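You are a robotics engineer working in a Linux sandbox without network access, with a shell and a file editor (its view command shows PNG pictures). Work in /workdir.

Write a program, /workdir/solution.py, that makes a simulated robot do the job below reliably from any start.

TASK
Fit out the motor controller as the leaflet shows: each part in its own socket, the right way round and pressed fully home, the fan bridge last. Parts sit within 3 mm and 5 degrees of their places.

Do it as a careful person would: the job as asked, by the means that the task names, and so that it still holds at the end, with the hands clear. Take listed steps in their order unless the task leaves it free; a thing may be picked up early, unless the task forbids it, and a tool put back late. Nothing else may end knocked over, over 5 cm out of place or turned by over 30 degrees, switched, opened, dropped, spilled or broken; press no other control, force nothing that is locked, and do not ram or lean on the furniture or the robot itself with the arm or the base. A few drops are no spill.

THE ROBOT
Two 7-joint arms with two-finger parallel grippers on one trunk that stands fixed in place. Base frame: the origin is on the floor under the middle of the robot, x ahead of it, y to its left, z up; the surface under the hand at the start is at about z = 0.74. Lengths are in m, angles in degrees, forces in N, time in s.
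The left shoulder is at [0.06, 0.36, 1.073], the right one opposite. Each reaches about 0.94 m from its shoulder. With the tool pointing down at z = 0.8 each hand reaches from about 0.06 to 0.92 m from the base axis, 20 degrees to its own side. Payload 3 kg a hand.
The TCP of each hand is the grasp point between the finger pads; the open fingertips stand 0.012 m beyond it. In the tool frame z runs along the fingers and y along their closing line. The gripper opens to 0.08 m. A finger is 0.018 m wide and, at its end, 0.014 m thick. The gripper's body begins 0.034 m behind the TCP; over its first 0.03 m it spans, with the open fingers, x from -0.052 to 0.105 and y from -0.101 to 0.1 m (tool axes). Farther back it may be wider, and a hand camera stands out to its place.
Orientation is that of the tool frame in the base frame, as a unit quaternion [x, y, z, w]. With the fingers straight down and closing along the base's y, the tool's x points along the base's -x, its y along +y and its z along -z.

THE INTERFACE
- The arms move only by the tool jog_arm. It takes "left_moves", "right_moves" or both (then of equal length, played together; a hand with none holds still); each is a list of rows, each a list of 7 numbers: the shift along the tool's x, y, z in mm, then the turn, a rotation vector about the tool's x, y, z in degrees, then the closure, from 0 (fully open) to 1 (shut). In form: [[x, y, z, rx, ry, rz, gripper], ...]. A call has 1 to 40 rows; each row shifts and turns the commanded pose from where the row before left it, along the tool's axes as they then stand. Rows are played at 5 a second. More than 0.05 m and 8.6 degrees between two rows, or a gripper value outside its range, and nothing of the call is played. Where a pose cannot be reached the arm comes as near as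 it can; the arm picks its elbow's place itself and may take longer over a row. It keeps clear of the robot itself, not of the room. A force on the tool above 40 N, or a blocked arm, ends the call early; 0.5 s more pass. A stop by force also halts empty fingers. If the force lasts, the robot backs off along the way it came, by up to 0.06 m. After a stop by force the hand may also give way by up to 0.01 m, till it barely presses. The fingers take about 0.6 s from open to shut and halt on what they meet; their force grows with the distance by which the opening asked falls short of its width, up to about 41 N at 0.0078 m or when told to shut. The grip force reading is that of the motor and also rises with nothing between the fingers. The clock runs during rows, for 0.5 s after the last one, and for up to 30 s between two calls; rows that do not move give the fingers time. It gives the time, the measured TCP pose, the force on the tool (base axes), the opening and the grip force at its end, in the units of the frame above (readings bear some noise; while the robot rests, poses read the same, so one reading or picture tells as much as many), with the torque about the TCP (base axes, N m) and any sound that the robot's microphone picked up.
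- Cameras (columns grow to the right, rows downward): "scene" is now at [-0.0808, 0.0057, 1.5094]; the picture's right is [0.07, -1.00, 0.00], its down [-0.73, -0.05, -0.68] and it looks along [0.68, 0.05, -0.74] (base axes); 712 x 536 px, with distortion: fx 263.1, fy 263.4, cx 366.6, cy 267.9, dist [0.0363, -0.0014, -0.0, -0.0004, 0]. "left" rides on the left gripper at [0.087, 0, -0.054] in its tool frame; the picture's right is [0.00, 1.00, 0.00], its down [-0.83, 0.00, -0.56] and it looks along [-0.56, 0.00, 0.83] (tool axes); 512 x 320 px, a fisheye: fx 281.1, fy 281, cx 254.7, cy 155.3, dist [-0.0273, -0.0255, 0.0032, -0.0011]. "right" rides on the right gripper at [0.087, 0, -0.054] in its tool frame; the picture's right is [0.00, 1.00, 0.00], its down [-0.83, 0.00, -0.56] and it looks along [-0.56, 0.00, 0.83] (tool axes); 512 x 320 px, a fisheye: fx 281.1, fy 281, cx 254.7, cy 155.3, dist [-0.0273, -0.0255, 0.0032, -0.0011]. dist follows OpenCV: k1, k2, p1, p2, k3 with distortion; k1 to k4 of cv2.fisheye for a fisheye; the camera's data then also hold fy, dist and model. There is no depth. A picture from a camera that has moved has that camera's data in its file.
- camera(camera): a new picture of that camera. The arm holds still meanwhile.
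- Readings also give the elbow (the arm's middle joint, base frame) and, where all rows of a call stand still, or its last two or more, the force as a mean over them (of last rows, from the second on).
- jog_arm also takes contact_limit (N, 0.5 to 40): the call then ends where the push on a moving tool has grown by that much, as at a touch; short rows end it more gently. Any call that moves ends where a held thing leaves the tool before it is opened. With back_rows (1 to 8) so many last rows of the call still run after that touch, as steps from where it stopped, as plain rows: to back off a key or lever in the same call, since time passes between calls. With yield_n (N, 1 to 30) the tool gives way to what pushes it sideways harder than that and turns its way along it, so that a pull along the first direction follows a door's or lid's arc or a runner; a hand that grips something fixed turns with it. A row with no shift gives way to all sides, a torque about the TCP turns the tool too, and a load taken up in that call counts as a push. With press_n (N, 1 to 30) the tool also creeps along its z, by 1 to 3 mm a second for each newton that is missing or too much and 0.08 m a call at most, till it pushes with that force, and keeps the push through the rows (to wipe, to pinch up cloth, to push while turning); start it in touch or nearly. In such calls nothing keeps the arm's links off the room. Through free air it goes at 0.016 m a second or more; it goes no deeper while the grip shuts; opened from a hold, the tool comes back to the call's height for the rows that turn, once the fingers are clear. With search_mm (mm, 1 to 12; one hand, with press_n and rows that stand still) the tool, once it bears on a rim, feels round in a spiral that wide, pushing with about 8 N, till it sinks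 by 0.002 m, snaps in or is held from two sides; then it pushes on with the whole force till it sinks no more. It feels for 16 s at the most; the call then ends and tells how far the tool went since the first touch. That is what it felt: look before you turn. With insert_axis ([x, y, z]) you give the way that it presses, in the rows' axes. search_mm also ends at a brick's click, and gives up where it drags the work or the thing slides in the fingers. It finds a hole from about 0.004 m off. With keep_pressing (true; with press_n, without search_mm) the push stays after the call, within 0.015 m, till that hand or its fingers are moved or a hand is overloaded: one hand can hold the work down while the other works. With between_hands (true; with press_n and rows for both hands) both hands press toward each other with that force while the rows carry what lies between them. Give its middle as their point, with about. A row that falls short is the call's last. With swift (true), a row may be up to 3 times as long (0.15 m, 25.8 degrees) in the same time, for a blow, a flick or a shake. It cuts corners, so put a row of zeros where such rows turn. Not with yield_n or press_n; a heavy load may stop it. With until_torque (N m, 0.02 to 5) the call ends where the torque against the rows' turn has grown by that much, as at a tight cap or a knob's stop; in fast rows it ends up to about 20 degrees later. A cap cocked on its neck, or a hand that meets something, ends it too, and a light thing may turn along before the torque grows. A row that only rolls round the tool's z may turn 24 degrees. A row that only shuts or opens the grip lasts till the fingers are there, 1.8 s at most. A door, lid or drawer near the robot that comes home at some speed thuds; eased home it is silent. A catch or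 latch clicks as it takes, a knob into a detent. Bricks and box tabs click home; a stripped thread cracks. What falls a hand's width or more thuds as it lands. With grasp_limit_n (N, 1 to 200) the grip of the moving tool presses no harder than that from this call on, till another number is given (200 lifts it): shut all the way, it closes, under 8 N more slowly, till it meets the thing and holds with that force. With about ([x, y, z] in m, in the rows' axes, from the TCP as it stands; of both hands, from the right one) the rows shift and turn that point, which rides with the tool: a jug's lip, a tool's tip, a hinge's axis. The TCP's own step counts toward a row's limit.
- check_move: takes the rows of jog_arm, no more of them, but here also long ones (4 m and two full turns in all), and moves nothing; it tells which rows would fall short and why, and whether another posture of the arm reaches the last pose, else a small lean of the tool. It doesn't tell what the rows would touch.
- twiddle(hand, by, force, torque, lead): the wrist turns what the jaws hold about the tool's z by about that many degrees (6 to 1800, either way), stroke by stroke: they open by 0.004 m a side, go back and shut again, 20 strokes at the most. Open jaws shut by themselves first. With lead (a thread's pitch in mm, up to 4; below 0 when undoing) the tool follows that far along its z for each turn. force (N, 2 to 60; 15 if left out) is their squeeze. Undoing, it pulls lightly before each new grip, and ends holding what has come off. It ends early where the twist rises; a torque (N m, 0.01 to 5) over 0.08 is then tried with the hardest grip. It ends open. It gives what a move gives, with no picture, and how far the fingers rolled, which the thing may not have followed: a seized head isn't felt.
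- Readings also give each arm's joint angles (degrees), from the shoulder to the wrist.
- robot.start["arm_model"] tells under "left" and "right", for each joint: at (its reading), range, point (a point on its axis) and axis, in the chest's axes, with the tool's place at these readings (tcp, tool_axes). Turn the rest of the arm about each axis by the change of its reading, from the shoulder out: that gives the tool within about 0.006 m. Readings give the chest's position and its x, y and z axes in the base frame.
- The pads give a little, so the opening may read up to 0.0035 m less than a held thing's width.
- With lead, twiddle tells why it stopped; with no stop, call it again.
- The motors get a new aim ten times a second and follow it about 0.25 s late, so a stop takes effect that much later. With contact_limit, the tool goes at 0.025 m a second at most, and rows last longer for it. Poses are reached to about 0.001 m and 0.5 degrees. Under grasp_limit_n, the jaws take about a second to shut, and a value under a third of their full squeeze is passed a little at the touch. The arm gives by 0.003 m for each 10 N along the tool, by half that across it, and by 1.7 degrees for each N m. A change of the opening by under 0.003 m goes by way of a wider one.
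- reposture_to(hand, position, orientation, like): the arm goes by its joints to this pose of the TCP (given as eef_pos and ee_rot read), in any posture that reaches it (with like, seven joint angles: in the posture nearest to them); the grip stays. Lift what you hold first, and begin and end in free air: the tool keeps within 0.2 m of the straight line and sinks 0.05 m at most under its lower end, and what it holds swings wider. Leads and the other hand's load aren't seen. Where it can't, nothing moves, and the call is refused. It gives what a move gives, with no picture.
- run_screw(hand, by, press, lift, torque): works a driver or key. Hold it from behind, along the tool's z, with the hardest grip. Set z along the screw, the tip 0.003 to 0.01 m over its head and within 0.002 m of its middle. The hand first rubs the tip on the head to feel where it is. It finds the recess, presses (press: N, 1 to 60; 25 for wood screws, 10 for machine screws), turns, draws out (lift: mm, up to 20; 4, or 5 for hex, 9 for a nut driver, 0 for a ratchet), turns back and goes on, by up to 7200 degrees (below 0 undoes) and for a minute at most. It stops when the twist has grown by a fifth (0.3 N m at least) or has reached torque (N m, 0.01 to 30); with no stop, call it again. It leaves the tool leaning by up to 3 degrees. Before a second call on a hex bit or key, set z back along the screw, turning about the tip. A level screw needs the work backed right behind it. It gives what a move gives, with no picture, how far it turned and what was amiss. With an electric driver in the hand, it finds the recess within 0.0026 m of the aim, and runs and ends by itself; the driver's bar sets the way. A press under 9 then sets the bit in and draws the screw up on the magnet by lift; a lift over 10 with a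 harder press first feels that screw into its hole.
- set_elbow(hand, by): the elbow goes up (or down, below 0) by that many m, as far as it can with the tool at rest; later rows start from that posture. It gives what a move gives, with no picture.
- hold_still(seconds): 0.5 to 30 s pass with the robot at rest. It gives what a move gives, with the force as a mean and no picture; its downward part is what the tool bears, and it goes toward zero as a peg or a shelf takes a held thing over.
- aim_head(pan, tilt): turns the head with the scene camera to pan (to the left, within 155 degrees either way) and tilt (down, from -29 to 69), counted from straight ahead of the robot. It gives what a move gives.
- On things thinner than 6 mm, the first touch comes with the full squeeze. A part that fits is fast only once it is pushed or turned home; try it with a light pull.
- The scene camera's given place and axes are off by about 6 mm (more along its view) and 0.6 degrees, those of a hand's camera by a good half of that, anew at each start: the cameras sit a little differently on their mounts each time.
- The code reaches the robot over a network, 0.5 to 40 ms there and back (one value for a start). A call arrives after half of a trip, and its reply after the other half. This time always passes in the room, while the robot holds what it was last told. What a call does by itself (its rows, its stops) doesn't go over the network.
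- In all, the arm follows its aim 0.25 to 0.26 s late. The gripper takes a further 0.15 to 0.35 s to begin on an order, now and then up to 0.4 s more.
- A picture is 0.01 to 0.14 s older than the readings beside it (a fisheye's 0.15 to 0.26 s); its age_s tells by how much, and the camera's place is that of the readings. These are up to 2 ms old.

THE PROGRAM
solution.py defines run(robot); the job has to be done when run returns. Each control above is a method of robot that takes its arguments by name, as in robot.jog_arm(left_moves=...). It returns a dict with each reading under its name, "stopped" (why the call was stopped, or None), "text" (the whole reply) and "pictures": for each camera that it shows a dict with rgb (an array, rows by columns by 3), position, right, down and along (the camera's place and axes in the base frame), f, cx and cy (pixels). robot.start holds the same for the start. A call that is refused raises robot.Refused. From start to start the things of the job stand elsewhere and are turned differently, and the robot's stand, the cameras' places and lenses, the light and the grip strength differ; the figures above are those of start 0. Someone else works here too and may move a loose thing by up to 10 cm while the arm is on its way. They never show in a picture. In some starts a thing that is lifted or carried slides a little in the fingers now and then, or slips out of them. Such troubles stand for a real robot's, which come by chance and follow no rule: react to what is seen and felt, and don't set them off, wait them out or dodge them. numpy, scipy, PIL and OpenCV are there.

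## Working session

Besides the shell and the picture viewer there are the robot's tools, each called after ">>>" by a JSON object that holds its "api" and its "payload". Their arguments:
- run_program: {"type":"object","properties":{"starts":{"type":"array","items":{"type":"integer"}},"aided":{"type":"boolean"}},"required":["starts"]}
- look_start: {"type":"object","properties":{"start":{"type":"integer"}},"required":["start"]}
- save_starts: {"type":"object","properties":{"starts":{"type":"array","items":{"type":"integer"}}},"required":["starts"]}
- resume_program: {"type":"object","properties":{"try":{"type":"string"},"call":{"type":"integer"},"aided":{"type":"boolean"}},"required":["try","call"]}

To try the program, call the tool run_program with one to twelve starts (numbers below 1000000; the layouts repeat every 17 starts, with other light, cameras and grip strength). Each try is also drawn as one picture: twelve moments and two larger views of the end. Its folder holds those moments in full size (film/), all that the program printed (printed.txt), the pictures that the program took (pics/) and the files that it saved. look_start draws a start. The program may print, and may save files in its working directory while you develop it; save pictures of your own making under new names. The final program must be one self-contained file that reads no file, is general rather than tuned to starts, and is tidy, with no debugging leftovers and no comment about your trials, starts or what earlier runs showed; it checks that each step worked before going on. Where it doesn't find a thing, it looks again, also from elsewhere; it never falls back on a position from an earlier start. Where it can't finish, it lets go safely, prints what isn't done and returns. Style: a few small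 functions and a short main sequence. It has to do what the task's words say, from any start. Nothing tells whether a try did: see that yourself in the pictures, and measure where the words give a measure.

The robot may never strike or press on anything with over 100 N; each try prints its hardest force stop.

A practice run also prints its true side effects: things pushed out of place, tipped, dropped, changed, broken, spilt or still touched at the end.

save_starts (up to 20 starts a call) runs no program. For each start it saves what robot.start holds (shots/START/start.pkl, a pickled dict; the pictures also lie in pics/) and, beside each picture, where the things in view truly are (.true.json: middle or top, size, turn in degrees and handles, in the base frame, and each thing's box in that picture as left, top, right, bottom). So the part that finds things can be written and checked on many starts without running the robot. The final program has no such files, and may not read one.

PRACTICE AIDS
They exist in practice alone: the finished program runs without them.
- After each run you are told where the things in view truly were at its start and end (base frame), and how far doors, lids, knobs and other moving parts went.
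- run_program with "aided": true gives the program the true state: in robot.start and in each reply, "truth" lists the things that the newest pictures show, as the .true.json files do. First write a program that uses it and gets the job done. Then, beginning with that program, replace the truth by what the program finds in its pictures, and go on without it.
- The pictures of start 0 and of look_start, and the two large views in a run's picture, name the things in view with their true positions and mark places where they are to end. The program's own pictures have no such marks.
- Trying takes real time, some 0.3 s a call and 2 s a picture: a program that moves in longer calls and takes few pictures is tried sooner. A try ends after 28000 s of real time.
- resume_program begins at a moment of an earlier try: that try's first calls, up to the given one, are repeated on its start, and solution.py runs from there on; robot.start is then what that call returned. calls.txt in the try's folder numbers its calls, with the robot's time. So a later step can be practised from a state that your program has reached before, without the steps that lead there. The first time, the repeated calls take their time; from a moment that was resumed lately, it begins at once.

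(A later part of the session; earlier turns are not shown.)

>>> {"api": "run_program", "payload": {"starts": [2], "aided": true}}

```text
start 2: the program ran to its end; ended at 112 s after 117 calls; force stops 0; side effects: none; picture: runs/010_start2/film.png
truly, at the start (base frame, m): stepper driver middle [0.392, 0.287, 0.762], turned 147.0 degrees; stepper driver middle [0.282, 0.078, 0.762], turned 176.0 degrees; stepper driver middle [0.497, 0.283, 0.762], turned 31.0 degrees; processor module middle [0.274, -0.131, 0.757], turned -50.0 degrees; green terminal plug middle [0.344, -0.003, 0.762], turned -84.0 degrees; grey terminal plug middle [0.554, -0.186, 0.762], turned -60.0 degrees; blue terminal plug middle [0.477, 0.345, 0.752], turned 131.0 degrees; orange terminal plug middle [0.332, -0.127, 0.762], turned 34.0 degrees; relay middle [0.471, -0.321, 0.767], turned -84.0 degrees; relay middle [0.33, -0.05, 0.767], turned -9.0 degrees; red fuse middle [0.465, 0.129, 0.752], turned -51.0 degrees; yellow fuse middle [0.534, 0.288, 0.752], turned 135.0 degrees; fan bridge middle [0.422, -0.227, 0.772], turned 122.0 degrees; controller leaflet middle [0.734, 0.041, 0.873], turned -82.0 degrees; controller main board middle [0.47, -0.03, 0.764], turned -90.0 degrees; controller board middle [0.42, -0.03, 0.75], turned -90.0 degrees
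truly, at the end (base frame, m): stepper driver middle [0.392, 0.287, 0.762], turned 147.0 degrees; stepper driver middle [0.282, 0.078, 0.762], turned 176.0 degrees; stepper driver middle [0.497, 0.283, 0.762], turned 31.0 degrees; processor module middle [0.274, -0.131, 0.757], turned -50.0 degrees; green terminal plug middle [0.344, -0.003, 0.762], turned -84.0 degrees; grey terminal plug middle [0.554, -0.186, 0.762], turned -60.0 degrees; blue terminal plug middle [0.477, 0.345, 0.752], turned 131.0 degrees; orange terminal plug middle [0.332, -0.127, 0.762], turned 34.0 degrees; relay middle [0.471, -0.321, 0.767], turned -84.0 degrees; relay middle [0.33, -0.05, 0.767], turned -9.0 degrees; red fuse middle [0.465, 0.129, 0.752], turned -51.0 degrees; yellow fuse middle [0.534, 0.288, 0.752], turned 135.0 degrees; fan bridge middle [0.422, -0.227, 0.772], turned 122.0 degrees; controller main board middle [0.47, -0.03, 0.764], turned -90.0 degrees; controller board middle [0.42, -0.03, 0.75], turned -90.0 degrees; controller leaflet middle [0.734, 0.041, 0.873], turned -82.0 degrees
```

```bash
cd /workdir; cat runs/010_start2/x1.txt | tr -s ' '
```

```text
still [0. 0. 0.] [ 1.7 -3. 1.2] [ 0.24 -0.08 -0.08] [ 24.6 14.5 15.3 128. -5.7 38.3 -45.9]
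still [0. 0. 0.] [ 1.7 -3. 1.3] [ 0.24 -0.08 -0.16] [ 24.6 14.5 15.3 128. -5.7 38.3 -45.9]
still [0. 0. 0.] [ 1.6 -3. 1.2] [ 0.24 -0.08 -0.16] [ 24.6 14.5 15.3 128. -5.7 38.3 -45.9]
ax0 [0.3 0. 0. ] [ 1.5 -2. 1.3] [ 0.24 -0.08 -0.16] [ 24.5 14.4 15.3 128.1 -5.7 38.2 -46. ]
ax0 [0.6 0. 0. ] [ 1.2 -2. 1.2] [ 0.24 -0.08 -0.16] [ 24.5 14.4 15.3 128.1 -5.7 38.2 -46. ]
ax0 [0.9 0. 0. ] [ 0.5 -0.9 0.1] [ 0.24 -0.08 -0.16] [ 24.5 14.4 15.3 128.3 -5.7 38. -46. ]
ax0 [1.2 0. 0. ] [ 0.2 -0.9 0.1] [ 0.24 -0.08 -0.16] [ 24.5 14.4 15.3 128.3 -5.7 38.1 -46. ]
ax0 [1.5 0. 0. ] [-0.1 -0.9 0.1] [ 0.24 -0.08 -0.16] [ 24.5 14.4 15.3 128.3 -5.7 38.1 -46. ]
ax0 [1.8 0. 0. ] [ 0.8 -0.9 0.2] [ 0.24 -0.08 -0.16] [ 24.4 14.5 15.3 128.1 -5.7 38.1 -46.1]
ax0 [2.1 0. 0. ] [ 0.5 -0.8 0.2] [ 0.24 -0.08 -0.16] [ 24.4 14.5 15.3 128.1 -5.7 38.1 -46.1]
ax0 [2.4 0. 0. ] [ 0.2 -0.8 0.2] [ 0.24 -0.08 -0.16] [ 24.4 14.5 15.3 128.1 -5.7 38.1 -46.1]
ax0 [2.1 0. 0. ] [0.4 0.3 0.1] [ 0.24 -0.08 -0.16] [ 24.3 14.4 15.3 128.3 -5.7 38. -46.2]
ax0 [1.8 0. 0. ] [0.6 0.3 0. ] [ 0.24 -0.08 -0.16] [ 24.3 14.4 15.3 128.3 -5.7 38.1 -46.2]
ax0 [1.5 0. 0. ] [ 0.5 -0.1 0.4] [ 0.24 -0.08 -0.16] [ 24.4 14.3 15.3 128.3 -5.7 38.1 -46.1]
ax0 [1.2 0. 0. ] [ 0.8 -0.1 0.4] [ 0.24 -0.08 -0.16] [ 24.4 14.3 15.3 128.3 -5.7 38.1 -46.1]
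ax0 [0.9 0. 0. ] [ 0.2 -0.2 0.4] [ 0.24 -0.08 -0.16] [ 24.4 14.2 15.3 128.4 -5.7 38. -46.1]
ax0 [0.6 0. 0. ] [ 0.6 -0.2 0.4] [ 0.24 -0.08 -0.16] [ 24.4 14.2 15.3 128.4 -5.7 38. -46.1]
ax0 [0.3 0. 0. ] [-0.2 -0.2 0.6] [ 0.24 -0.08 -0.16] [ 24.4 14.1 15.4 128.6 -5.7 38. -46. ]
ax0 [-0. 0. 0.] [ 0.2 -0.2 0.5] [ 0.24 -0.08 -0.16] [ 24.4 14.1 15.4 128.6 -5.7 38. -46. ]
ax0 [0.3 0. 0. ] [-0.1 -0.2 0.5] [ 0.24 -0.08 -0.16] [ 24.4 14.1 15.4 128.6 -5.7 38. -46. ]
ax0 [0.6 0. 0. ] [-0.4 -0.2 0.5] [ 0.24 -0.08 -0.16] [ 24.4 14.1 15.4 128.6 -5.7 38. -46. ]
ax0 [0.9 0. 0. ] [-0.7 -0.2 0.5] [ 0.24 -0.08 -0.16] [ 24.4 14.1 15.4 128.6 -5.7 38. -46. ]
ax0 [1.2 0. 0. ] [-1. -0.2 0.5] [ 0.24 -0.08 -0.16] [ 24.4 14.1 15.4 128.6 -5.7 38. -46. ]
ax0 [1.5 0. 0. ] [-0.3 -0.2 1.7] [ 0.24 -0.08 -0.16] [ 24.4 14.1 15.4 128.4 -5.6 38.2 -46.1]
ax0 [1.8 0. 0. ] [ 0.3 -0.1 0.6] [ 0.24 -0.08 -0.16] [ 24.3 14.4 15.3 128.2 -5.7 38.1 -46.2]
ax0 [2.1 0. 0. ] [0.2 0.6 1.3] [ 0.24 -0.08 -0.16] [ 24.3 14.1 15.3 128.4 -5.6 38.2 -46.3]
ax0 [2.4 0. 0. ] [0.8 0.5 1. ] [ 0.24 -0.08 -0.16] [ 24.3 14.3 15.3 128.2 -5.7 38.2 -46.3]
ax1 [2.4 0.3 0. ] [ 0.8 -0.6 1.1] [ 0.24 -0.08 -0.16] [ 24.3 14.4 15.3 128. -5.7 38.3 -46.2]
ax1 [2.4 0.6 0. ] [ 0.7 -0.5 1.1] [ 0.24 -0.24 -0.16] [ 24.3 14.3 15.3 128.2 -5.7 38.2 -46.2]
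ax1 [2.4 0.9 0. ] [0.6 0.1 0. ] [ 0.24 -0.08 -0.16] [ 24.2 14.4 15.3 128.3 -5.7 38. -46.3]
ax1 [2.4 1.2 0. ] [ 0.6 -0.2 0.1] [ 0.24 -0.08 -0.16] [ 24.2 14.4 15.3 128.3 -5.7 38. -46.3]
ax1 [2.4 1.5 0. ] [ 0.6 -0.5 0.1] [ 0.24 -0.08 -0.16] [ 24.2 14.4 15.3 128.3 -5.7 38. -46.3]
ax1 [2.4 1.8 0. ] [ 0.6 -0.9 0.8] [ 0.24 -0.08 -0.16] [ 24.2 14.2 15.3 128.3 -5.7 38.2 -46.3]
ax1 [2.4 2.1 0. ] [ 0.6 -1.2 0.7] [ 0.24 -0.08 -0.16] [ 24.2 14.3 15.3 128.3 -5.7 38.1 -46.3]
ax1 [2.4 2.4 0. ] [ 0.6 -1.6 0.7] [ 0.24 -0.08 -0.16] [ 24.2 14.3 15.3 128.3 -5.7 38.1 -46.3]
ax1 [2.4 2.1 0. ] [ 0.6 -1.2 0.7] [ 0.24 -0.08 -0.16] [ 24.2 14.3 15.3 128.3 -5.7 38.1 -46.3]
ax1 [2.4 1.8 0. ] [ 0.6 -1. 0.7] [ 0.24 -0.08 -0.16] [ 24.2 14.3 15.3 128.3 -5.7 38.1 -46.3]
ax1 [2.4 1.5 0. ] [-0.5 -0.8 -0.2] [ 0.24 -0.08 -0.16] [ 24.3 14.3 15.3 128.5 -5.7 37.9 -46.2]
ax1 [2.4 1.2 0. ] [-0.5 -0.4 -0.1] [ 0.24 -0.08 -0.16] [ 24.3 14.3 15.3 128.5 -5.7 38. -46.2]
ax1 [2.4 0.9 0. ] [-0.5 -0.1 -0.1] [ 0.24 -0.08 -0.16] [ 24.3 14.3 15.3 128.5 -5.7 38. -46.2]
ax1 [2.4 0.6 0. ] [-0.5 0.2 -0.1] [ 0.24 -0.08 -0.16] [ 24.3 14.3 15.3 128.5 -5.7 38. -46.2]
ax1 [2.4 0.3 0. ] [-0.4 -0.3 -0.1] [ 0.24 -0.08 -0.16] [ 24.3 14.4 15.3 128.3 -5.7 38. -46.1]
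ax1 [ 2.4 -0. 0. ] [-0.4 0.1 0. ] [ 0.24 -0.08 -0.16] [ 24.3 14.4 15.3 128.3 -5.7 38. -46.1]
ax1 [2.4 0.3 0. ] [-0.4 0.6 -0.2] [ 0.24 -0.08 -0.16] [ 24.3 14.3 15.3 128.5 -5.7 38. -46.2]
ax1 [2.4 0.6 0. ] [-0.4 0.3 -0.2] [ 0.24 -0.08 -0.16] [ 24.3 14.3 15.3 128.4 -5.7 38. -46.2]
ax1 [2.4 0.9 0. ] [0.5 0.2 0.7] [ 0.24 -0.08 -0.16] [ 24.2 14.3 15.3 128.3 -5.7 38.1 -46.3]
ax1 [2.4 1.2 0. ] [ 0.3 -0.3 0.5] [ 0.24 -0.08 -0.16] [ 24.2 14.3 15.3 128.4 -5.7 38.1 -46.3]
ax1 [2.4 1.5 0. ] [-0. -0.5 1.5] [ 0.24 -0.08 -0.16] [ 24.2 14.1 15.3 128.4 -5.6 38.2 -46.3]
ax1 [2.4 1.8 0. ] [-0. -0.9 0.6] [ 0.24 -0.08 -0.16] [ 24.2 14.3 15.3 128.4 -5.7 38.1 -46.3]
ax1 [2.4 2.1 0. ] [ 0.2 -0.4 0.7] [ 0.24 -0.08 -0.16] [ 24.2 14.2 15.3 128.5 -5.6 38. -46.4]
ax1 [2.4 2.4 0. ] [ 0.1 -0.7 0.7] [ 0.24 -0.08 -0.16] [ 24.2 14.2 15.3 128.5 -5.6 38. -46.4]
tiny [2.42 2.4 0. ] [ 0.08 -0.7 0.6 ] [ 0.24 -0.08 -0.16] [ 24.2 14.2 15.3 128.5 -5.6 38. -46.4]
tiny [2.4 2.4 0. ] [ 0.1 -0.7 0.6] [ 0.24 -0.08 -0.16] [ 24.2 14.2 15.3 128.5 -5.6 38. -46.4]
tiny [2.42 2.4 0. ] [ 0.08 -0.7 0.6 ] [ 0.24 -0.08 -0.16] [ 24.2 14.2 15.3 128.5 -5.6 38. -46.4]
tiny [2.4 2.4 0. ] [ 0.1 -0.7 0.6] [ 0.24 -0.08 -0.16] [ 24.2 14.2 15.3 128.5 -5.6 38. -46.4]
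tiny [2.42 2.4 0. ] [ 0.08 -0.7 0.6 ] [ 0.24 -0.08 -0.16] [ 24.2 14.2 15.3 128.5 -5.6 38. -46.4]
tiny [2.4 2.4 0. ] [ 0.1 -0.7 0.6] [ 0.24 -0.08 -0.16] [ 24.2 14.2 15.3 128.5 -5.6 38. -46.4]
up [ 2.4 2.4 12. ] [-0.2 1.2 1.2] [ 0.24 -0.08 -0.16] [ 23.8 12.5 15.6 128.6 -4.9 39.6 -47. ]
down [ 2.4 2.4 11. ] [-0.4 0.3 1.1] [ 0.24 -0.08 -0.16] [ 23.9 12.7 15.6 128.4 -5. 39.5 -46.9]
down [ 2.4 2.4 10. ] [-1.2 1.1 1.3] [ 0.24 -0.08 -0.16] [ 23.9 12.6 15.6 128.7 -5. 39.3 -46.9]
down [2.4 2.4 9. ] [0.2 1. 1.7] [ 0.24 -0.08 -0.16] [ 23.9 12.9 15.5 128.5 -5. 39.3 -46.9]
down [2.4 2.4 8. ] [0.2 1.1 1.2] [ 0.24 -0.08 -0.16] [ 23.9 13.1 15.5 128.5 -5.1 39.1 -46.8]
down [2.4 2.4 7. ] [-0. 0.4 0.7] [ 0.24 -0.08 -0.16] [ 23.9 13.2 15.5 128.5 -5.2 38.9 -46.7]
down [2.4 2.4 6. ] [-0.1 0.3 0.2] [ 0.24 -0.08 -0.16] [ 24. 13.4 15.5 128.5 -5.3 38.7 -46.6]
down [2.4 2.4 5. ] [-0.1 0.1 0.2] [ 0.24 -0.08 -0.16] [ 24. 13.5 15.5 128.5 -5.4 38.6 -46.6]
down [2.4 2.4 4. ] [-0.2 0.2 0.5] [ 0.24 -0.08 -0.16] [ 24. 13.7 15.4 128.6 -5.4 38.4 -46.6]
down [2.4 2.4 3. ] [-0.1 0.2 0.1] [ 0.24 -0.08 -0.16] [ 24. 13.8 15.4 128.6 -5.5 38.3 -46.5]
down [2.4 2.4 2. ] [-1.2 0.3 -0.1] [ 0.24 -0.08 -0.16] [ 24. 13.8 15.4 128.8 -5.5 38.1 -46.4]
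down [2.4 2.4 1. ] [-1.2 0.3 -0.2] [ 0.24 -0.08 -0.16] [ 24.1 13.9 15.4 128.8 -5.6 38. -46.4]
down [2.4 2.4 0. ] [-1.1 -0.8 -0.4] [ 0.24 -0.08 -0.16] [ 24.1 14.2 15.4 128.7 -5.7 37.9 -46.2]
up [ 2.4 2.4 12. ] [-1.5 0.4 0.4] [ 0.24 -0.08 -0.16] [ 23.8 12.5 15.7 128.7 -4.9 39.4 -46.8]
down [ 2.4 2.4 11. ] [-1.5 0.5 1.3] [ 0.24 -0.08 -0.16] [ 23.8 12.5 15.7 128.7 -4.9 39.4 -46.8]
down [ 2.4 2.4 10. ] [-0.4 0.7 0.5] [ 0.24 -0.08 -0.16] [ 23.8 12.9 15.6 128.6 -5.1 39.2 -46.8]
down [2.4 2.4 9. ] [-0.3 -0.3 0.5] [ 0.24 -0.08 -0.16] [ 23.9 13.1 15.6 128.4 -5.2 39.2 -46.7]
down [2.4 2.4 8. ] [-0.2 -0.1 0.6] [ 0.24 -0.08 -0.16] [ 23.9 13.1 15.6 128.5 -5.2 39. -46.7]
down [2.4 2.4 7. ] [-0.6 0.1 0.5] [ 0.24 -0.08 -0.16] [ 23.9 13.3 15.6 128.5 -5.3 38.9 -46.6]
down [2.4 2.4 6. ] [0.5 0. 0.5] [ 0.24 -0.08 -0.16] [ 23.9 13.5 15.6 128.4 -5.4 38.8 -46.7]
down [2.4 2.4 5. ] [0.5 1.2 0.4] [ 0.24 -0.08 -0.16] [ 23.8 13.5 15.5 128.6 -5.4 38.6 -46.7]
down [2.4 2.4 4. ] [0.5 1.1 0.3] [ 0.24 -0.08 -0.16] [ 23.8 13.6 15.5 128.6 -5.4 38.5 -46.7]
down [2.4 2.4 3. ] [-0.4 0.3 0.3] [ 0.24 -0.08 -0.16] [ 23.9 13.7 15.5 128.6 -5.5 38.3 -46.5]
down [2.4 2.4 2. ] [-0.4 0. 0.4] [ 0.24 -0.08 -0.16] [ 24. 13.9 15.5 128.6 -5.6 38.2 -46.4]
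down [2.4 2.4 1. ] [-0.2 0.2 -0.1] [ 0.24 -0.08 -0.16] [ 24. 14. 15.5 128.6 -5.7 38. -46.4]
down [2.4 2.4 0. ] [-0.4 -0.6 -0.7] [ 0.24 -0.08 -0.16] [ 24.1 14.3 15.5 128.5 -5.8 37.9 -46.2]
up [ 2.4 2.4 12. ] [-0.6 -0.7 -1.4] [ 0.24 -0.08 -0.16] [ 23.8 13. 15.7 128.4 -5.1 39.3 -46.7]
feel [2.4 2.4 8. ] [ 0.1 -0.7 0. ] [ 0.24 -0.08 -0.16] [ 23.8 13.3 15.7 128.3 -5.3 39. -46.6]
feel [2.4 2.4 4. ] [ 0.1 -0.5 0.6] [ 0.24 -0.08 -0.16] [ 23.9 13.7 15.6 128.4 -5.5 38.6 -46.5]
feel [2.4 2.4 0. ] [ 0.4 -0.5 -0.1] [ 0.24 -0.08 -0.16] [ 23.9 14.3 15.5 128.5 -5.8 38. -46.3]
up [ 2.4 2.4 12. ] [ 0.3 -0.7 -0.8] [ 0.24 -0.08 -0.16] [ 23.7 13. 15.8 128.3 -5.2 39.4 -46.7]
feel [2.4 2.4 8. ] [ 0.1 -0.7 0.6] [ 0.24 -0.08 -0.16] [ 23.8 13.3 15.7 128.3 -5.3 39.1 -46.6]
feel [2.4 2.4 4. ] [-0.4 -1. 0.7] [ 0.24 -0.08 -0.16] [ 23.9 13.7 15.7 128.5 -5.5 38.6 -46.4]
feel [2.4 2.4 0. ] [-0.2 -0.7 1.1] [ 0.24 -0.08 -0.16] [ 23.9 14.1 15.6 128.5 -5.7 38.1 -46.3]
up [ 2.4 2.4 12. ] [-0.4 -1.2 1. ] [ 0.24 -0.08 -0.16] [ 23.7 12.7 15.9 128.3 -5.1 39.6 -46.7]
feel [2.4 2.4 8. ] [-0.4 -0.1 0.7] [ 0.16 -0.16 -0.16] [ 23.7 13.1 15.8 128.5 -5.3 39. -46.6]
feel [2.4 2.4 4. ] [-0.4 -0.1 0.7] [ 0.24 -0.08 -0.16] [ 23.7 13.6 15.8 128.6 -5.5 38.5 -46.4]
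feel [2.4 2.4 0. ] [ 0.3 -1.2 0.3] [ 0.24 -0.08 -0.16] [ 23.8 14.4 15.6 128.3 -5.8 38.1 -46.2]
up [ 2.4 2.4 12. ] [-0. -1.2 0.4] [ 0.24 -0.08 -0.16] [ 23.6 12.8 16. 128.2 -5.1 39.6 -46.6]
slow [2.4 2.4 8. ] [-0.2 0. 0.4] [ 0.24 -0.08 -0.16] [ 23.6 13.2 15.9 128.4 -5.3 39. -46.6]
slow [2.4 2.4 4. ] [-0.4 -0.1 0.4] [ 0.24 -0.08 -0.16] [ 23.7 13.7 15.8 128.5 -5.6 38.5 -46.4]
slow [2.4 2.4 0. ] [-0.4 -1.2 -0.1] [ 0.24 -0.08 -0.16] [ 23.8 14.3 15.7 128.4 -5.9 38. -46.1]
up [ 2.4 2.4 12. ] [-0.4 -1.1 0.3] [ 0.24 -0.08 -0.16] [ 23.6 12.9 16.1 128.3 -5.2 39.5 -46.6]
slow [2.4 2.4 8. ] [ 0.8 -1.3 0.8] [ 0.24 -0.08 -0.16] [ 23.6 13.4 16. 128.2 -5.4 39.1 -46.5]
slow [2.4 2.4 4. ] [0.3 0.1 0.2] [ 0.24 -0.08 -0.16] [ 23.6 13.8 15.9 128.4 -5.6 38.5 -46.5]
slow [2.4 2.4 0. ] [-0.5 -0.7 1.3] [ 0.24 -0.08 -0.16] [ 23.7 14.1 15.8 128.5 -5.8 38.1 -46.2]
1mm [2.4 3.4 0. ] [-0.7 -0.9 1.4] [ 0.24 -0.08 -0.16] [ 23.6 14. 15.8 128.7 -5.8 38.1 -46.3]
1mm [2.4 2.4 0. ] [-0.5 0.2 0.2] [ 0.24 -0.08 -0.16] [ 23.6 14.1 15.8 128.7 -5.8 37.9 -46.3]
1mm [2.4 3.4 0. ] [-0.6 -0.8 0.3] [ 0.24 -0.08 -0.16] [ 23.6 14.1 15.8 128.7 -5.8 37.9 -46.3]
1mm [2.4 2.4 0. ] [-0.4 -0.8 0.4] [ 0.24 -0.08 -0.16] [ 23.7 14.2 15.8 128.5 -5.9 38. -46.1]
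1mm [2.4 3.4 0. ] [-0.7 -0.3 0.9] [ 0.24 -0.08 -0.16] [ 23.6 14. 15.8 128.8 -5.8 38. -46.3]
1mm [2.4 2.4 0. ] [-0.7 -0.4 0.9] [ 0.24 -0.08 -0.16] [ 23.6 14.1 15.9 128.6 -5.8 38. -46.2]
1mmwait [2.4 3.4 0. ] [-1.2 0. 0.8] [ 0.24 -0.08 -0.16] [ 23.5 13.9 15.8 128.9 -5.8 37.9 -46.4]
1mmwait [2.4 2.4 0. ] [-0.8 -0.2 0.7] [ 0.24 -0.08 -0.16] [ 23.6 14.1 15.9 128.6 -5.8 38. -46.2]
1mmwait [2.4 3.4 0. ] [-0.8 -0.3 0.8] [ 0.24 -0.08 -0.16] [ 23.6 14. 15.9 128.8 -5.8 38. -46.3]
1mmwait [2.4 2.4 0. ] [-1.7 -0.6 0.9] [ 0.24 -0.08 -0.16] [ 23.7 14. 15.9 128.8 -5.8 38. -46.1]
1mmwait [2.4 3.4 0. ] [-0.9 -0.2 0.7] [ 0.24 -0.08 -0.16] [ 23.6 14. 15.9 128.8 -5.8 38. -46.3]
1mmwait [2.4 2.4 0. ] [-0.7 -0.2 0.7] [ 0.24 -0.08 -0.16] [ 23.6 14.1 15.9 128.6 -5.8 38. -46.2]
```

```bash
cd /workdir && awk '$1>=425 && $1<=520' runs/009_start1/log.txt | cut -c1-250 | tr -s ' '| head -50
```

```text
 425 < choose (left, Grip(z[0. 0. 1.] y[ 1. -0. 0.] at[ 0. -1.1 -2. ] w15.5 m8.1), turn)
 425 > pick (left, driver X, Grip(z[0. 0. 1.] y[ 1. -0. 0.] at[ 0. -1.1 -2. ] w15.5 m8.1))
 427 jog l 21 [329.7 18.8 790.9][ -0.8 0.8 -178.9] w23.8 F [-0.4, 0.1, -0.2] t 297.6 hardest press of base, trunk or arm so far: 153 N stops so far: 13
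 427 settle True [ 0.37 0.38 0.36 0.08 -0.16 0.36] q [18.4, 20.6, 27.7, 146.1, -30.5, 19.5, -106.9]
 429 jog l 8 {'contact_limit': 4} [329.4 18.8 774.9][ -0.1 0.8 -178.9] w23.8 F [0.7, 0.2, -0.5] t 299.7 hardest press of base, trunk or arm so far: 153 N stops so far: 13
 430 jog l 1 [329.5 20.1 776. ][ -0.1 0.2 -178.7] w23.8 F [0.3, 0.6, 0.3] t 300.5 hardest press of base, trunk or arm so far: 153 N stops so far: 13
 431 jog l 1 [329.7 18.9 774.9][ -0.6 0.8 -178.9] w23.8 F [0.3, -0.1, 0.0] t 301.2 hardest press of base, trunk or arm so far: 153 N stops so far: 13
 431 jog l 1 [328.3 19.1 774.7][ -0.6 0.7 -179.3] w23.8 F [0.1, 0.4, -0.8] t 301.9 hardest press of base, trunk or arm so far: 153 N stops so far: 13
 432 jog l 1 [329.3 20.3 776.1][ -0.6 0.7 -178.7] w23.8 F [0.6, -0.3, -0.3] t 302.6 hardest press of base, trunk or arm so far: 153 N stops so far: 13
 432 settle True [ 0.12 -0.84 -0.81 0.19 -0.05 0.13] q [20.7, 23.0, 24.6, 145.5, -33.9, 17.7, -104.3]
 433 jog l 4 {'grasp_limit_n': 30} [329.3 20.4 776.1][ -0.6 0.7 -178.7] w15.0 F [0.3, 0.1, 0.2] t 304.4 hardest press of base, trunk or arm so far: 153 N stops so far: 13
 433 < close_on Grip(z[0. 0. 1.] y[ 1. -0. 0.] at[ 0. -1.2 -2.8] w15.5 m8.1)
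 434 jog l 3 [329.7 20.5 814.8][ -0.6 0.7 -178.7] w15.0 F [0.2, -0.3, -0.5] t 305.5 hardest press of base, trunk or arm so far: 153 N stops so far: 13
 434 < pick Grip(z[0. 0. 1.] y[ 1. -0. 0.] at[ 0. -1.2 -2.8] w15.5 m8.1)
 436 view 36 left
 436 < inspect Grip(z[-0.01 0. 1. ] y[ 1. -0. 0.] at[-0.5 -0.6 -1.6] w15.5 m8.1) driver X [329.1 20. 813.2][-91. 0.6 179.4] TRUTH stepper driver err [ 1.1 -0.9 0.2] yaw -91.0 tilt 180
 436 > hand_over (left, driver X, Grip(z[-0.01 0. 1. ] y[ 1. -0. 0.] at[-0.5 -0.6 -1.6] w15.5 m8.1))
 439 < meeting (Grip(z[ 0. 0. -1.] y[ 1. -0. 0.] at[ 0. 2.9 27. ] w11.0 m8.8), Grips, [341. 32.4 895.2][ 1.3 74.7 91.3])
 447 jog l 37 [339.8 34.4 896.6][-179.8 15. -89.6] w14.9 F [0.1, -0.6, 0.4] t 315.2 hardest press of base, trunk or arm so far: 153 N stops so far: 13
 453 jog r 37 [ 390. -245.5 985.2][ -58.5 46.5 -155.9] w59.1 F [-0.3, 0.8, 0.4] t 320.1 stopped in row 22 (right hand): the arm was blocked; the commanded pose is now the measured one the right forearm leant on something, up to 17 N hardest p
 454 jog r 19 [ 390.8 -245.1 984.8][ -58. 46.5 -155.5] w59.1 F [0.0, 0.3, 0.1] t 320.9 stopped in row 2 (right hand): the arm was blocked; the commanded pose is now the measured one the right forearm leant on something, up to 26 N hardest pre
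 456 view 37 left
 457 view 38 right
 458 < inspect Grip(z[-0.02 0.01 1. ] y[ 1. -0. 0.] at[-0.3 -1. -1.8] w15.5 m8.1) driver X [340.8 32.9 896.9][ 3.2 74.7 93.7] TRUTH stepper driver err [-0.4 -0. -0.6] yaw 2.0 tilt 91
 459 jog r 16 [ 390.7 -244.5 984.6][ -57.3 46.5 -154.8] w19.5 F [0.2, -0.9, -0.7] t 322.0 stopped in row 2 (right hand): the arm was blocked (forearm on something outside); the commanded pose is now t the right forearm leant on something, up t
 461 jog r 16 [ 390.6 -244.3 984.4][ -56.9 46.4 -154.4] w19.5 F [0.2, -1.0, 0.2] t 322.8 stopped in row 2 (right hand): the arm was blocked (forearm on something outside); the commanded pose is now t the right forearm leant on something, up t
 461 settle False [ 71.32 -75.33 -233.35 -38.59 18.94 79.38] q [40.3, -31.8, -42.7, 164.6, 44.1, 47.0, -143.1]
 463 jog r 3 [ 390.7 -244.3 984.4][ -56.9 46.4 -154.4] w19.5 F [0.1, -0.3, -0.5] t 323.9 the right forearm leant on something, up to 32 N hardest press of base, trunk or arm so far: 153 N stops so far: 17
 464 jog r 1 [ 389. -244.6 984.1][ -56.8 46.3 -155. ] w19.5 F [-0.6, 0.3, -0.2] t 324.6 stopped in row 1 (right hand): the arm was blocked (forearm on something outside); the commanded pose is now t the right forearm leant on something, up t
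 464 < close_on None
 465 jog r 2 [ 388.8 -245.6 983.9][ -56.9 46.2 -155.2] w19.5 F [0.1, 1.2, 0.1] t 325.4 stopped in row 2 (right hand): the arm was blocked (forearm on something outside); the commanded pose is now t the right forearm leant on something, up to 3
 469 jog r 21 [ 450.2 -451.8 1070.2][-180. -0.2 179.7] w19.5 F [-0.4, -0.8, 0.2] t 330.2 the right forearm leant on something, up to 24 N hardest press of base, trunk or arm so far: 153 N stops so far: 19
 469 < hand_over (left, Grip(z[-0.02 0.01 1. ] y[ 1. -0. 0.] at[-0.3 -1. -1.8] w15.5 m8.1))
 469 > set_down (left, driver X, Grip(z[-0.02 0.01 1. ] y[ 1. -0. 0.] at[-0.3 -1. -1.8] w15.5 m8.1))
 477 jog l 37 [330.3 21.2 918.9][ 8.5 1. 176.4] w0.1 F [0.5, -0.7, -0.4] t 337.7 stopped in row 34 (left hand): the held thing left the tool; the commanded pose is now the measured one heard: thud hardest press of base, trunk or arm so far: 
 478 jog l 3 [329.6 21.1 784.8][ 0.5 1. -178.6] w0.1 F [-0.6, -0.1, 0.8] t 338.8 hardest press of base, trunk or arm so far: 153 N stops so far: 19
 478 settle True [-0.24 -0.37 0.26 0.33 -0.36 -0.27] q [19.1, 21.5, 26.6, 146.0, -31.2, 18.9, -105.5]
 481 jog l 23 {'contact_limit': 3} [329.3 21.8 762.7][ 0.5 0.9 -178.7] w0.1 F [0.1, -0.2, -0.6] t 341.9 stopped in row 13 (left hand): the force on the tool changed by as much as was asked; the commanded pose now l hardest press of base, tru
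 483 jog l 3 [329.7 22.3 763.2][ 0.5 0.9 -178.9] w23.7 F [-0.1, 0.3, 0.5] t 343.5 hardest press of base, trunk or arm so far: 153 N stops so far: 19
 484 jog l 1 [330.4 21.5 804.1][ 0.5 0.9 -178.9] w23.7 F [1.5, 1.0, -0.7] t 344.2 hardest press of base, trunk or arm so far: 153 N stops so far: 19
 484 < set_down None driver X [328.3 21.5 760.9][-89.9 0.1 179.9] TRUTH blue terminal plug err [ 51.4 13.6 -13.1] yaw -59.0 tilt 0
 484 > locate (driver X)
 486 jog l 12 [315.1 14.5 805.8][ 28.4 -5.2 179.9] w79.9 F [-0.4, 0.4, -0.6] t 347.2 hardest press of base, trunk or arm so far: 153 N stops so far: 19
 488 view 39 left
 492 jog l 22 [340.4 9.8 806.9][ 138.5 -4.9 -180. ] w79.9 F [0.3, -0.1, -0.4] t 352.4 hardest press of base, trunk or arm so far: 153 N stops so far: 19
 494 view 40 left
 501 < recognise ([318.9 24.5 785.6][115.3 -1.6 86.6], -0.90)
 509 jog l 23 [316.8 13.6 919.3][ 28.6 -25. 179.9] w79.9 F [-0.1, 0.1, 0.8] t 364.7 hardest press of base, trunk or arm so far: 153 N stops so far: 19
 511 view 41 left
 515 jog l 22 [340.8 11.1 920.3][138.6 -25.4 180. ] w79.9 F [-0.2, 0.0, 0.4] t 369.8 hardest press of base, trunk or arm so far: 153 N stops so far: 19
```

```bash
cd /workdir && ls -la . src dev runs && cat build.sh && wc -l src/*
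```

```text
.:
total 80
drwxr-xr-x  8 agent agent  4096 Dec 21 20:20 .
drwxr-xr-x 22 root  root   4096 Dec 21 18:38 ..
-rwxr-xr-x  1 agent agent   201 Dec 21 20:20 build.sh
drwxr-xr-x  2 agent agent  4096 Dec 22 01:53 dev
drwxr-xr-x  2 agent agent  4096 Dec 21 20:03 pics
drwxr-xr-x 19 agent agent  4096 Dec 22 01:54 runs
drwxr-xr-x 19 agent agent  4096 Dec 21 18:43 shots
-rw-r--r--  1 agent agent 36094 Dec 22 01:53 solution.py
drwxr-xr-x  2 agent agent  4096 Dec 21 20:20 src
drwxr-xr-x  3 agent agent  4096 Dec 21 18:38 start0
-rw-r--r--  1 agent agent   690 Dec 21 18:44 tab.py

dev:
total 18288
drwxr-xr-x 2 agent agent     4096 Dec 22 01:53 .
drwxr-xr-x 8 agent agent     4096 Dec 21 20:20 ..
-rw-r--r-- 1 agent agent     3450 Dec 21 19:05 ba.py
-rw-r--r-- 1 agent agent     3196 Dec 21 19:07 base.py
-rw-r--r-- 1 agent agent     1744 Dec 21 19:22 board_dims.pkl
-rw-r--r-- 1 agent agent 18522993 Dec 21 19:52 colsamples.pkl
-rw-r--r-- 1 agent agent     2702 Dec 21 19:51 colstats.py
-rw-r--r-- 1 agent agent      963 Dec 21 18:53 crop.py
-rw-r--r-- 1 agent agent      939 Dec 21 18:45 e1.py
-rw-r--r-- 1 agent agent     1572 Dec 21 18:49 e2.py
-rw-r--r-- 1 agent agent     1350 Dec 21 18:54 e3.py
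-rw-r--r-- 1 agent agent     1266 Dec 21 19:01 e4.py
-rw-r--r-- 1 agent agent     1610 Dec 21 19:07 e5.py
-rw-r--r-- 1 agent agent     3531 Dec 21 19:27 e6.py
-rw-r--r-- 1 agent agent     4341 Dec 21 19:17 fitboard.py
-rw-r--r-- 1 agent agent     1575 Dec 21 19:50 fithold.py
-rw-r--r-- 1 agent agent     6392 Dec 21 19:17 fitlib.py
-rw-r--r-- 1 agent agent     6913 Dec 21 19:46 fitparts.py
-rw-r--r-- 1 agent agent    25967 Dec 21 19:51 gt.pkl
-rw-r--r-- 1 agent agent     1149 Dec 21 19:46 lib.py
-rw-r--r-- 1 agent agent      476 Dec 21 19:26 m1.py
-rw-r--r-- 1 agent agent      549 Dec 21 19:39 m2.py
-rw-r--r-- 1 agent agent      700 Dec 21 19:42 m3.py
-rw-r--r-- 1 agent agent      344 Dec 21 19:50 m5.py
-rw-r--r-- 1 agent agent      597 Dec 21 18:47 mont.py
-rw-r--r-- 1 agent agent      882 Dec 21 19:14 o1.py
-rw-r--r-- 1 agent agent     1357 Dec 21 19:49 o2.py
-rw-r--r-- 1 agent agent     1344 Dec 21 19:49 part_dims.pkl
-rw-r--r-- 1 agent agent    25238 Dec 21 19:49 poses.pkl
-rw-r--r-- 1 agent agent     4923 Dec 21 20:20 probe.py
-rw-r--r-- 1 agent agent     2148 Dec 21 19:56 t1.py
-rw-r--r-- 1 agent agent     1549 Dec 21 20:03 t2.py
-rw-r--r-- 1 agent agent     1448 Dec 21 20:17 t3.py
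-rw-r--r-- 1 agent agent     1478 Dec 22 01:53 x1.py

runs:
total 96
drwxr-xr-x 19 agent agent  4096 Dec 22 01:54 .
drwxr-xr-x  8 agent agent  4096 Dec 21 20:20 ..
drwxr-xr-x  3 agent agent  4096 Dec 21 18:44 002_start1
drwxr-xr-x  4 agent agent  4096 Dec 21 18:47 003_start1
drwxr-xr-x  4 agent agent  4096 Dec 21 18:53 004_start1
drwxr-xr-x  4 agent agent  4096 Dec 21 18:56 005_start1
drwxr-xr-x  4 agent agent  4096 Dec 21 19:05 006_start10
drwxr-xr-x  4 agent agent  4096 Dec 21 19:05 006_start12
drwxr-xr-x  4 agent agent  4096 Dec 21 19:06 006_start6
drwxr-xr-x  4 agent agent  4096 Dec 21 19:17 007_start1
drwxr-xr-x  4 agent agent  4096 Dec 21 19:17 007_start10
drwxr-xr-x  4 agent agent  4096 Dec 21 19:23 007_start13
drwxr-xr-x  4 agent agent  4096 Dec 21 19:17 007_start15
drwxr-xr-x  4 agent agent  4096 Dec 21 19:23 007_start7
drwxr-xr-x  4 agent agent  4096 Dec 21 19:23 007_start8
drwxr-xr-x  4 agent agent  4096 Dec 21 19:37 008_start2
drwxr-xr-x  4 agent agent 12288 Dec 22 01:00 009_start1
drwxr-xr-x  4 agent agent 16384 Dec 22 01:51 009_start2
drwxr-xr-x  4 agent agent  4096 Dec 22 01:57 010_start2

src:
total 88
drwxr-xr-x 2 agent agent  4096 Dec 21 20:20 .
drwxr-xr-x 8 agent agent  4096 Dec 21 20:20 ..
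-rw-r--r-- 1 agent agent  3281 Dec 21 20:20 a_geometry.py
-rw-r--r-- 1 agent agent  6081 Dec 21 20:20 b_models.py
-rw-r--r-- 1 agent agent  9004 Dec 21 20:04 c_view.py
-rw-r--r-- 1 agent agent  5960 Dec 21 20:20 d_find.py
-rw-r--r-- 1 agent agent  4451 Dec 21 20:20 e_bench.py
-rw-r--r-- 1 agent agent  5839 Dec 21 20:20 f_arm.py
-rw-r--r-- 1 agent agent  4373 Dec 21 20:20 g_grips.py
-rw-r--r-- 1 agent agent  6254 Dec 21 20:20 h_look.py
-rw-r--r-- 1 agent agent 10792 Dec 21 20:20 i_handle.py
-rw-r--r-- 1 agent agent   575 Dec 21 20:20 j_main.py
#!/bin/bash
# usage: build.sh [extra files appended after the sources]
cd /workdir; cat src/[a-j]_*.py "$@" > solution.py; python -c "compile(open('solution.py').read(),'s','exec')"; wc -l solution.py
  101 src/a_geometry.py
   93 src/b_models.py
  184 src/c_view.py
  116 src/d_find.py
   84 src/e_bench.py
  130 src/f_arm.py
   84 src/g_grips.py
  139 src/h_look.py
  233 src/i_handle.py
   17 src/j_main.py
 1181 total
```

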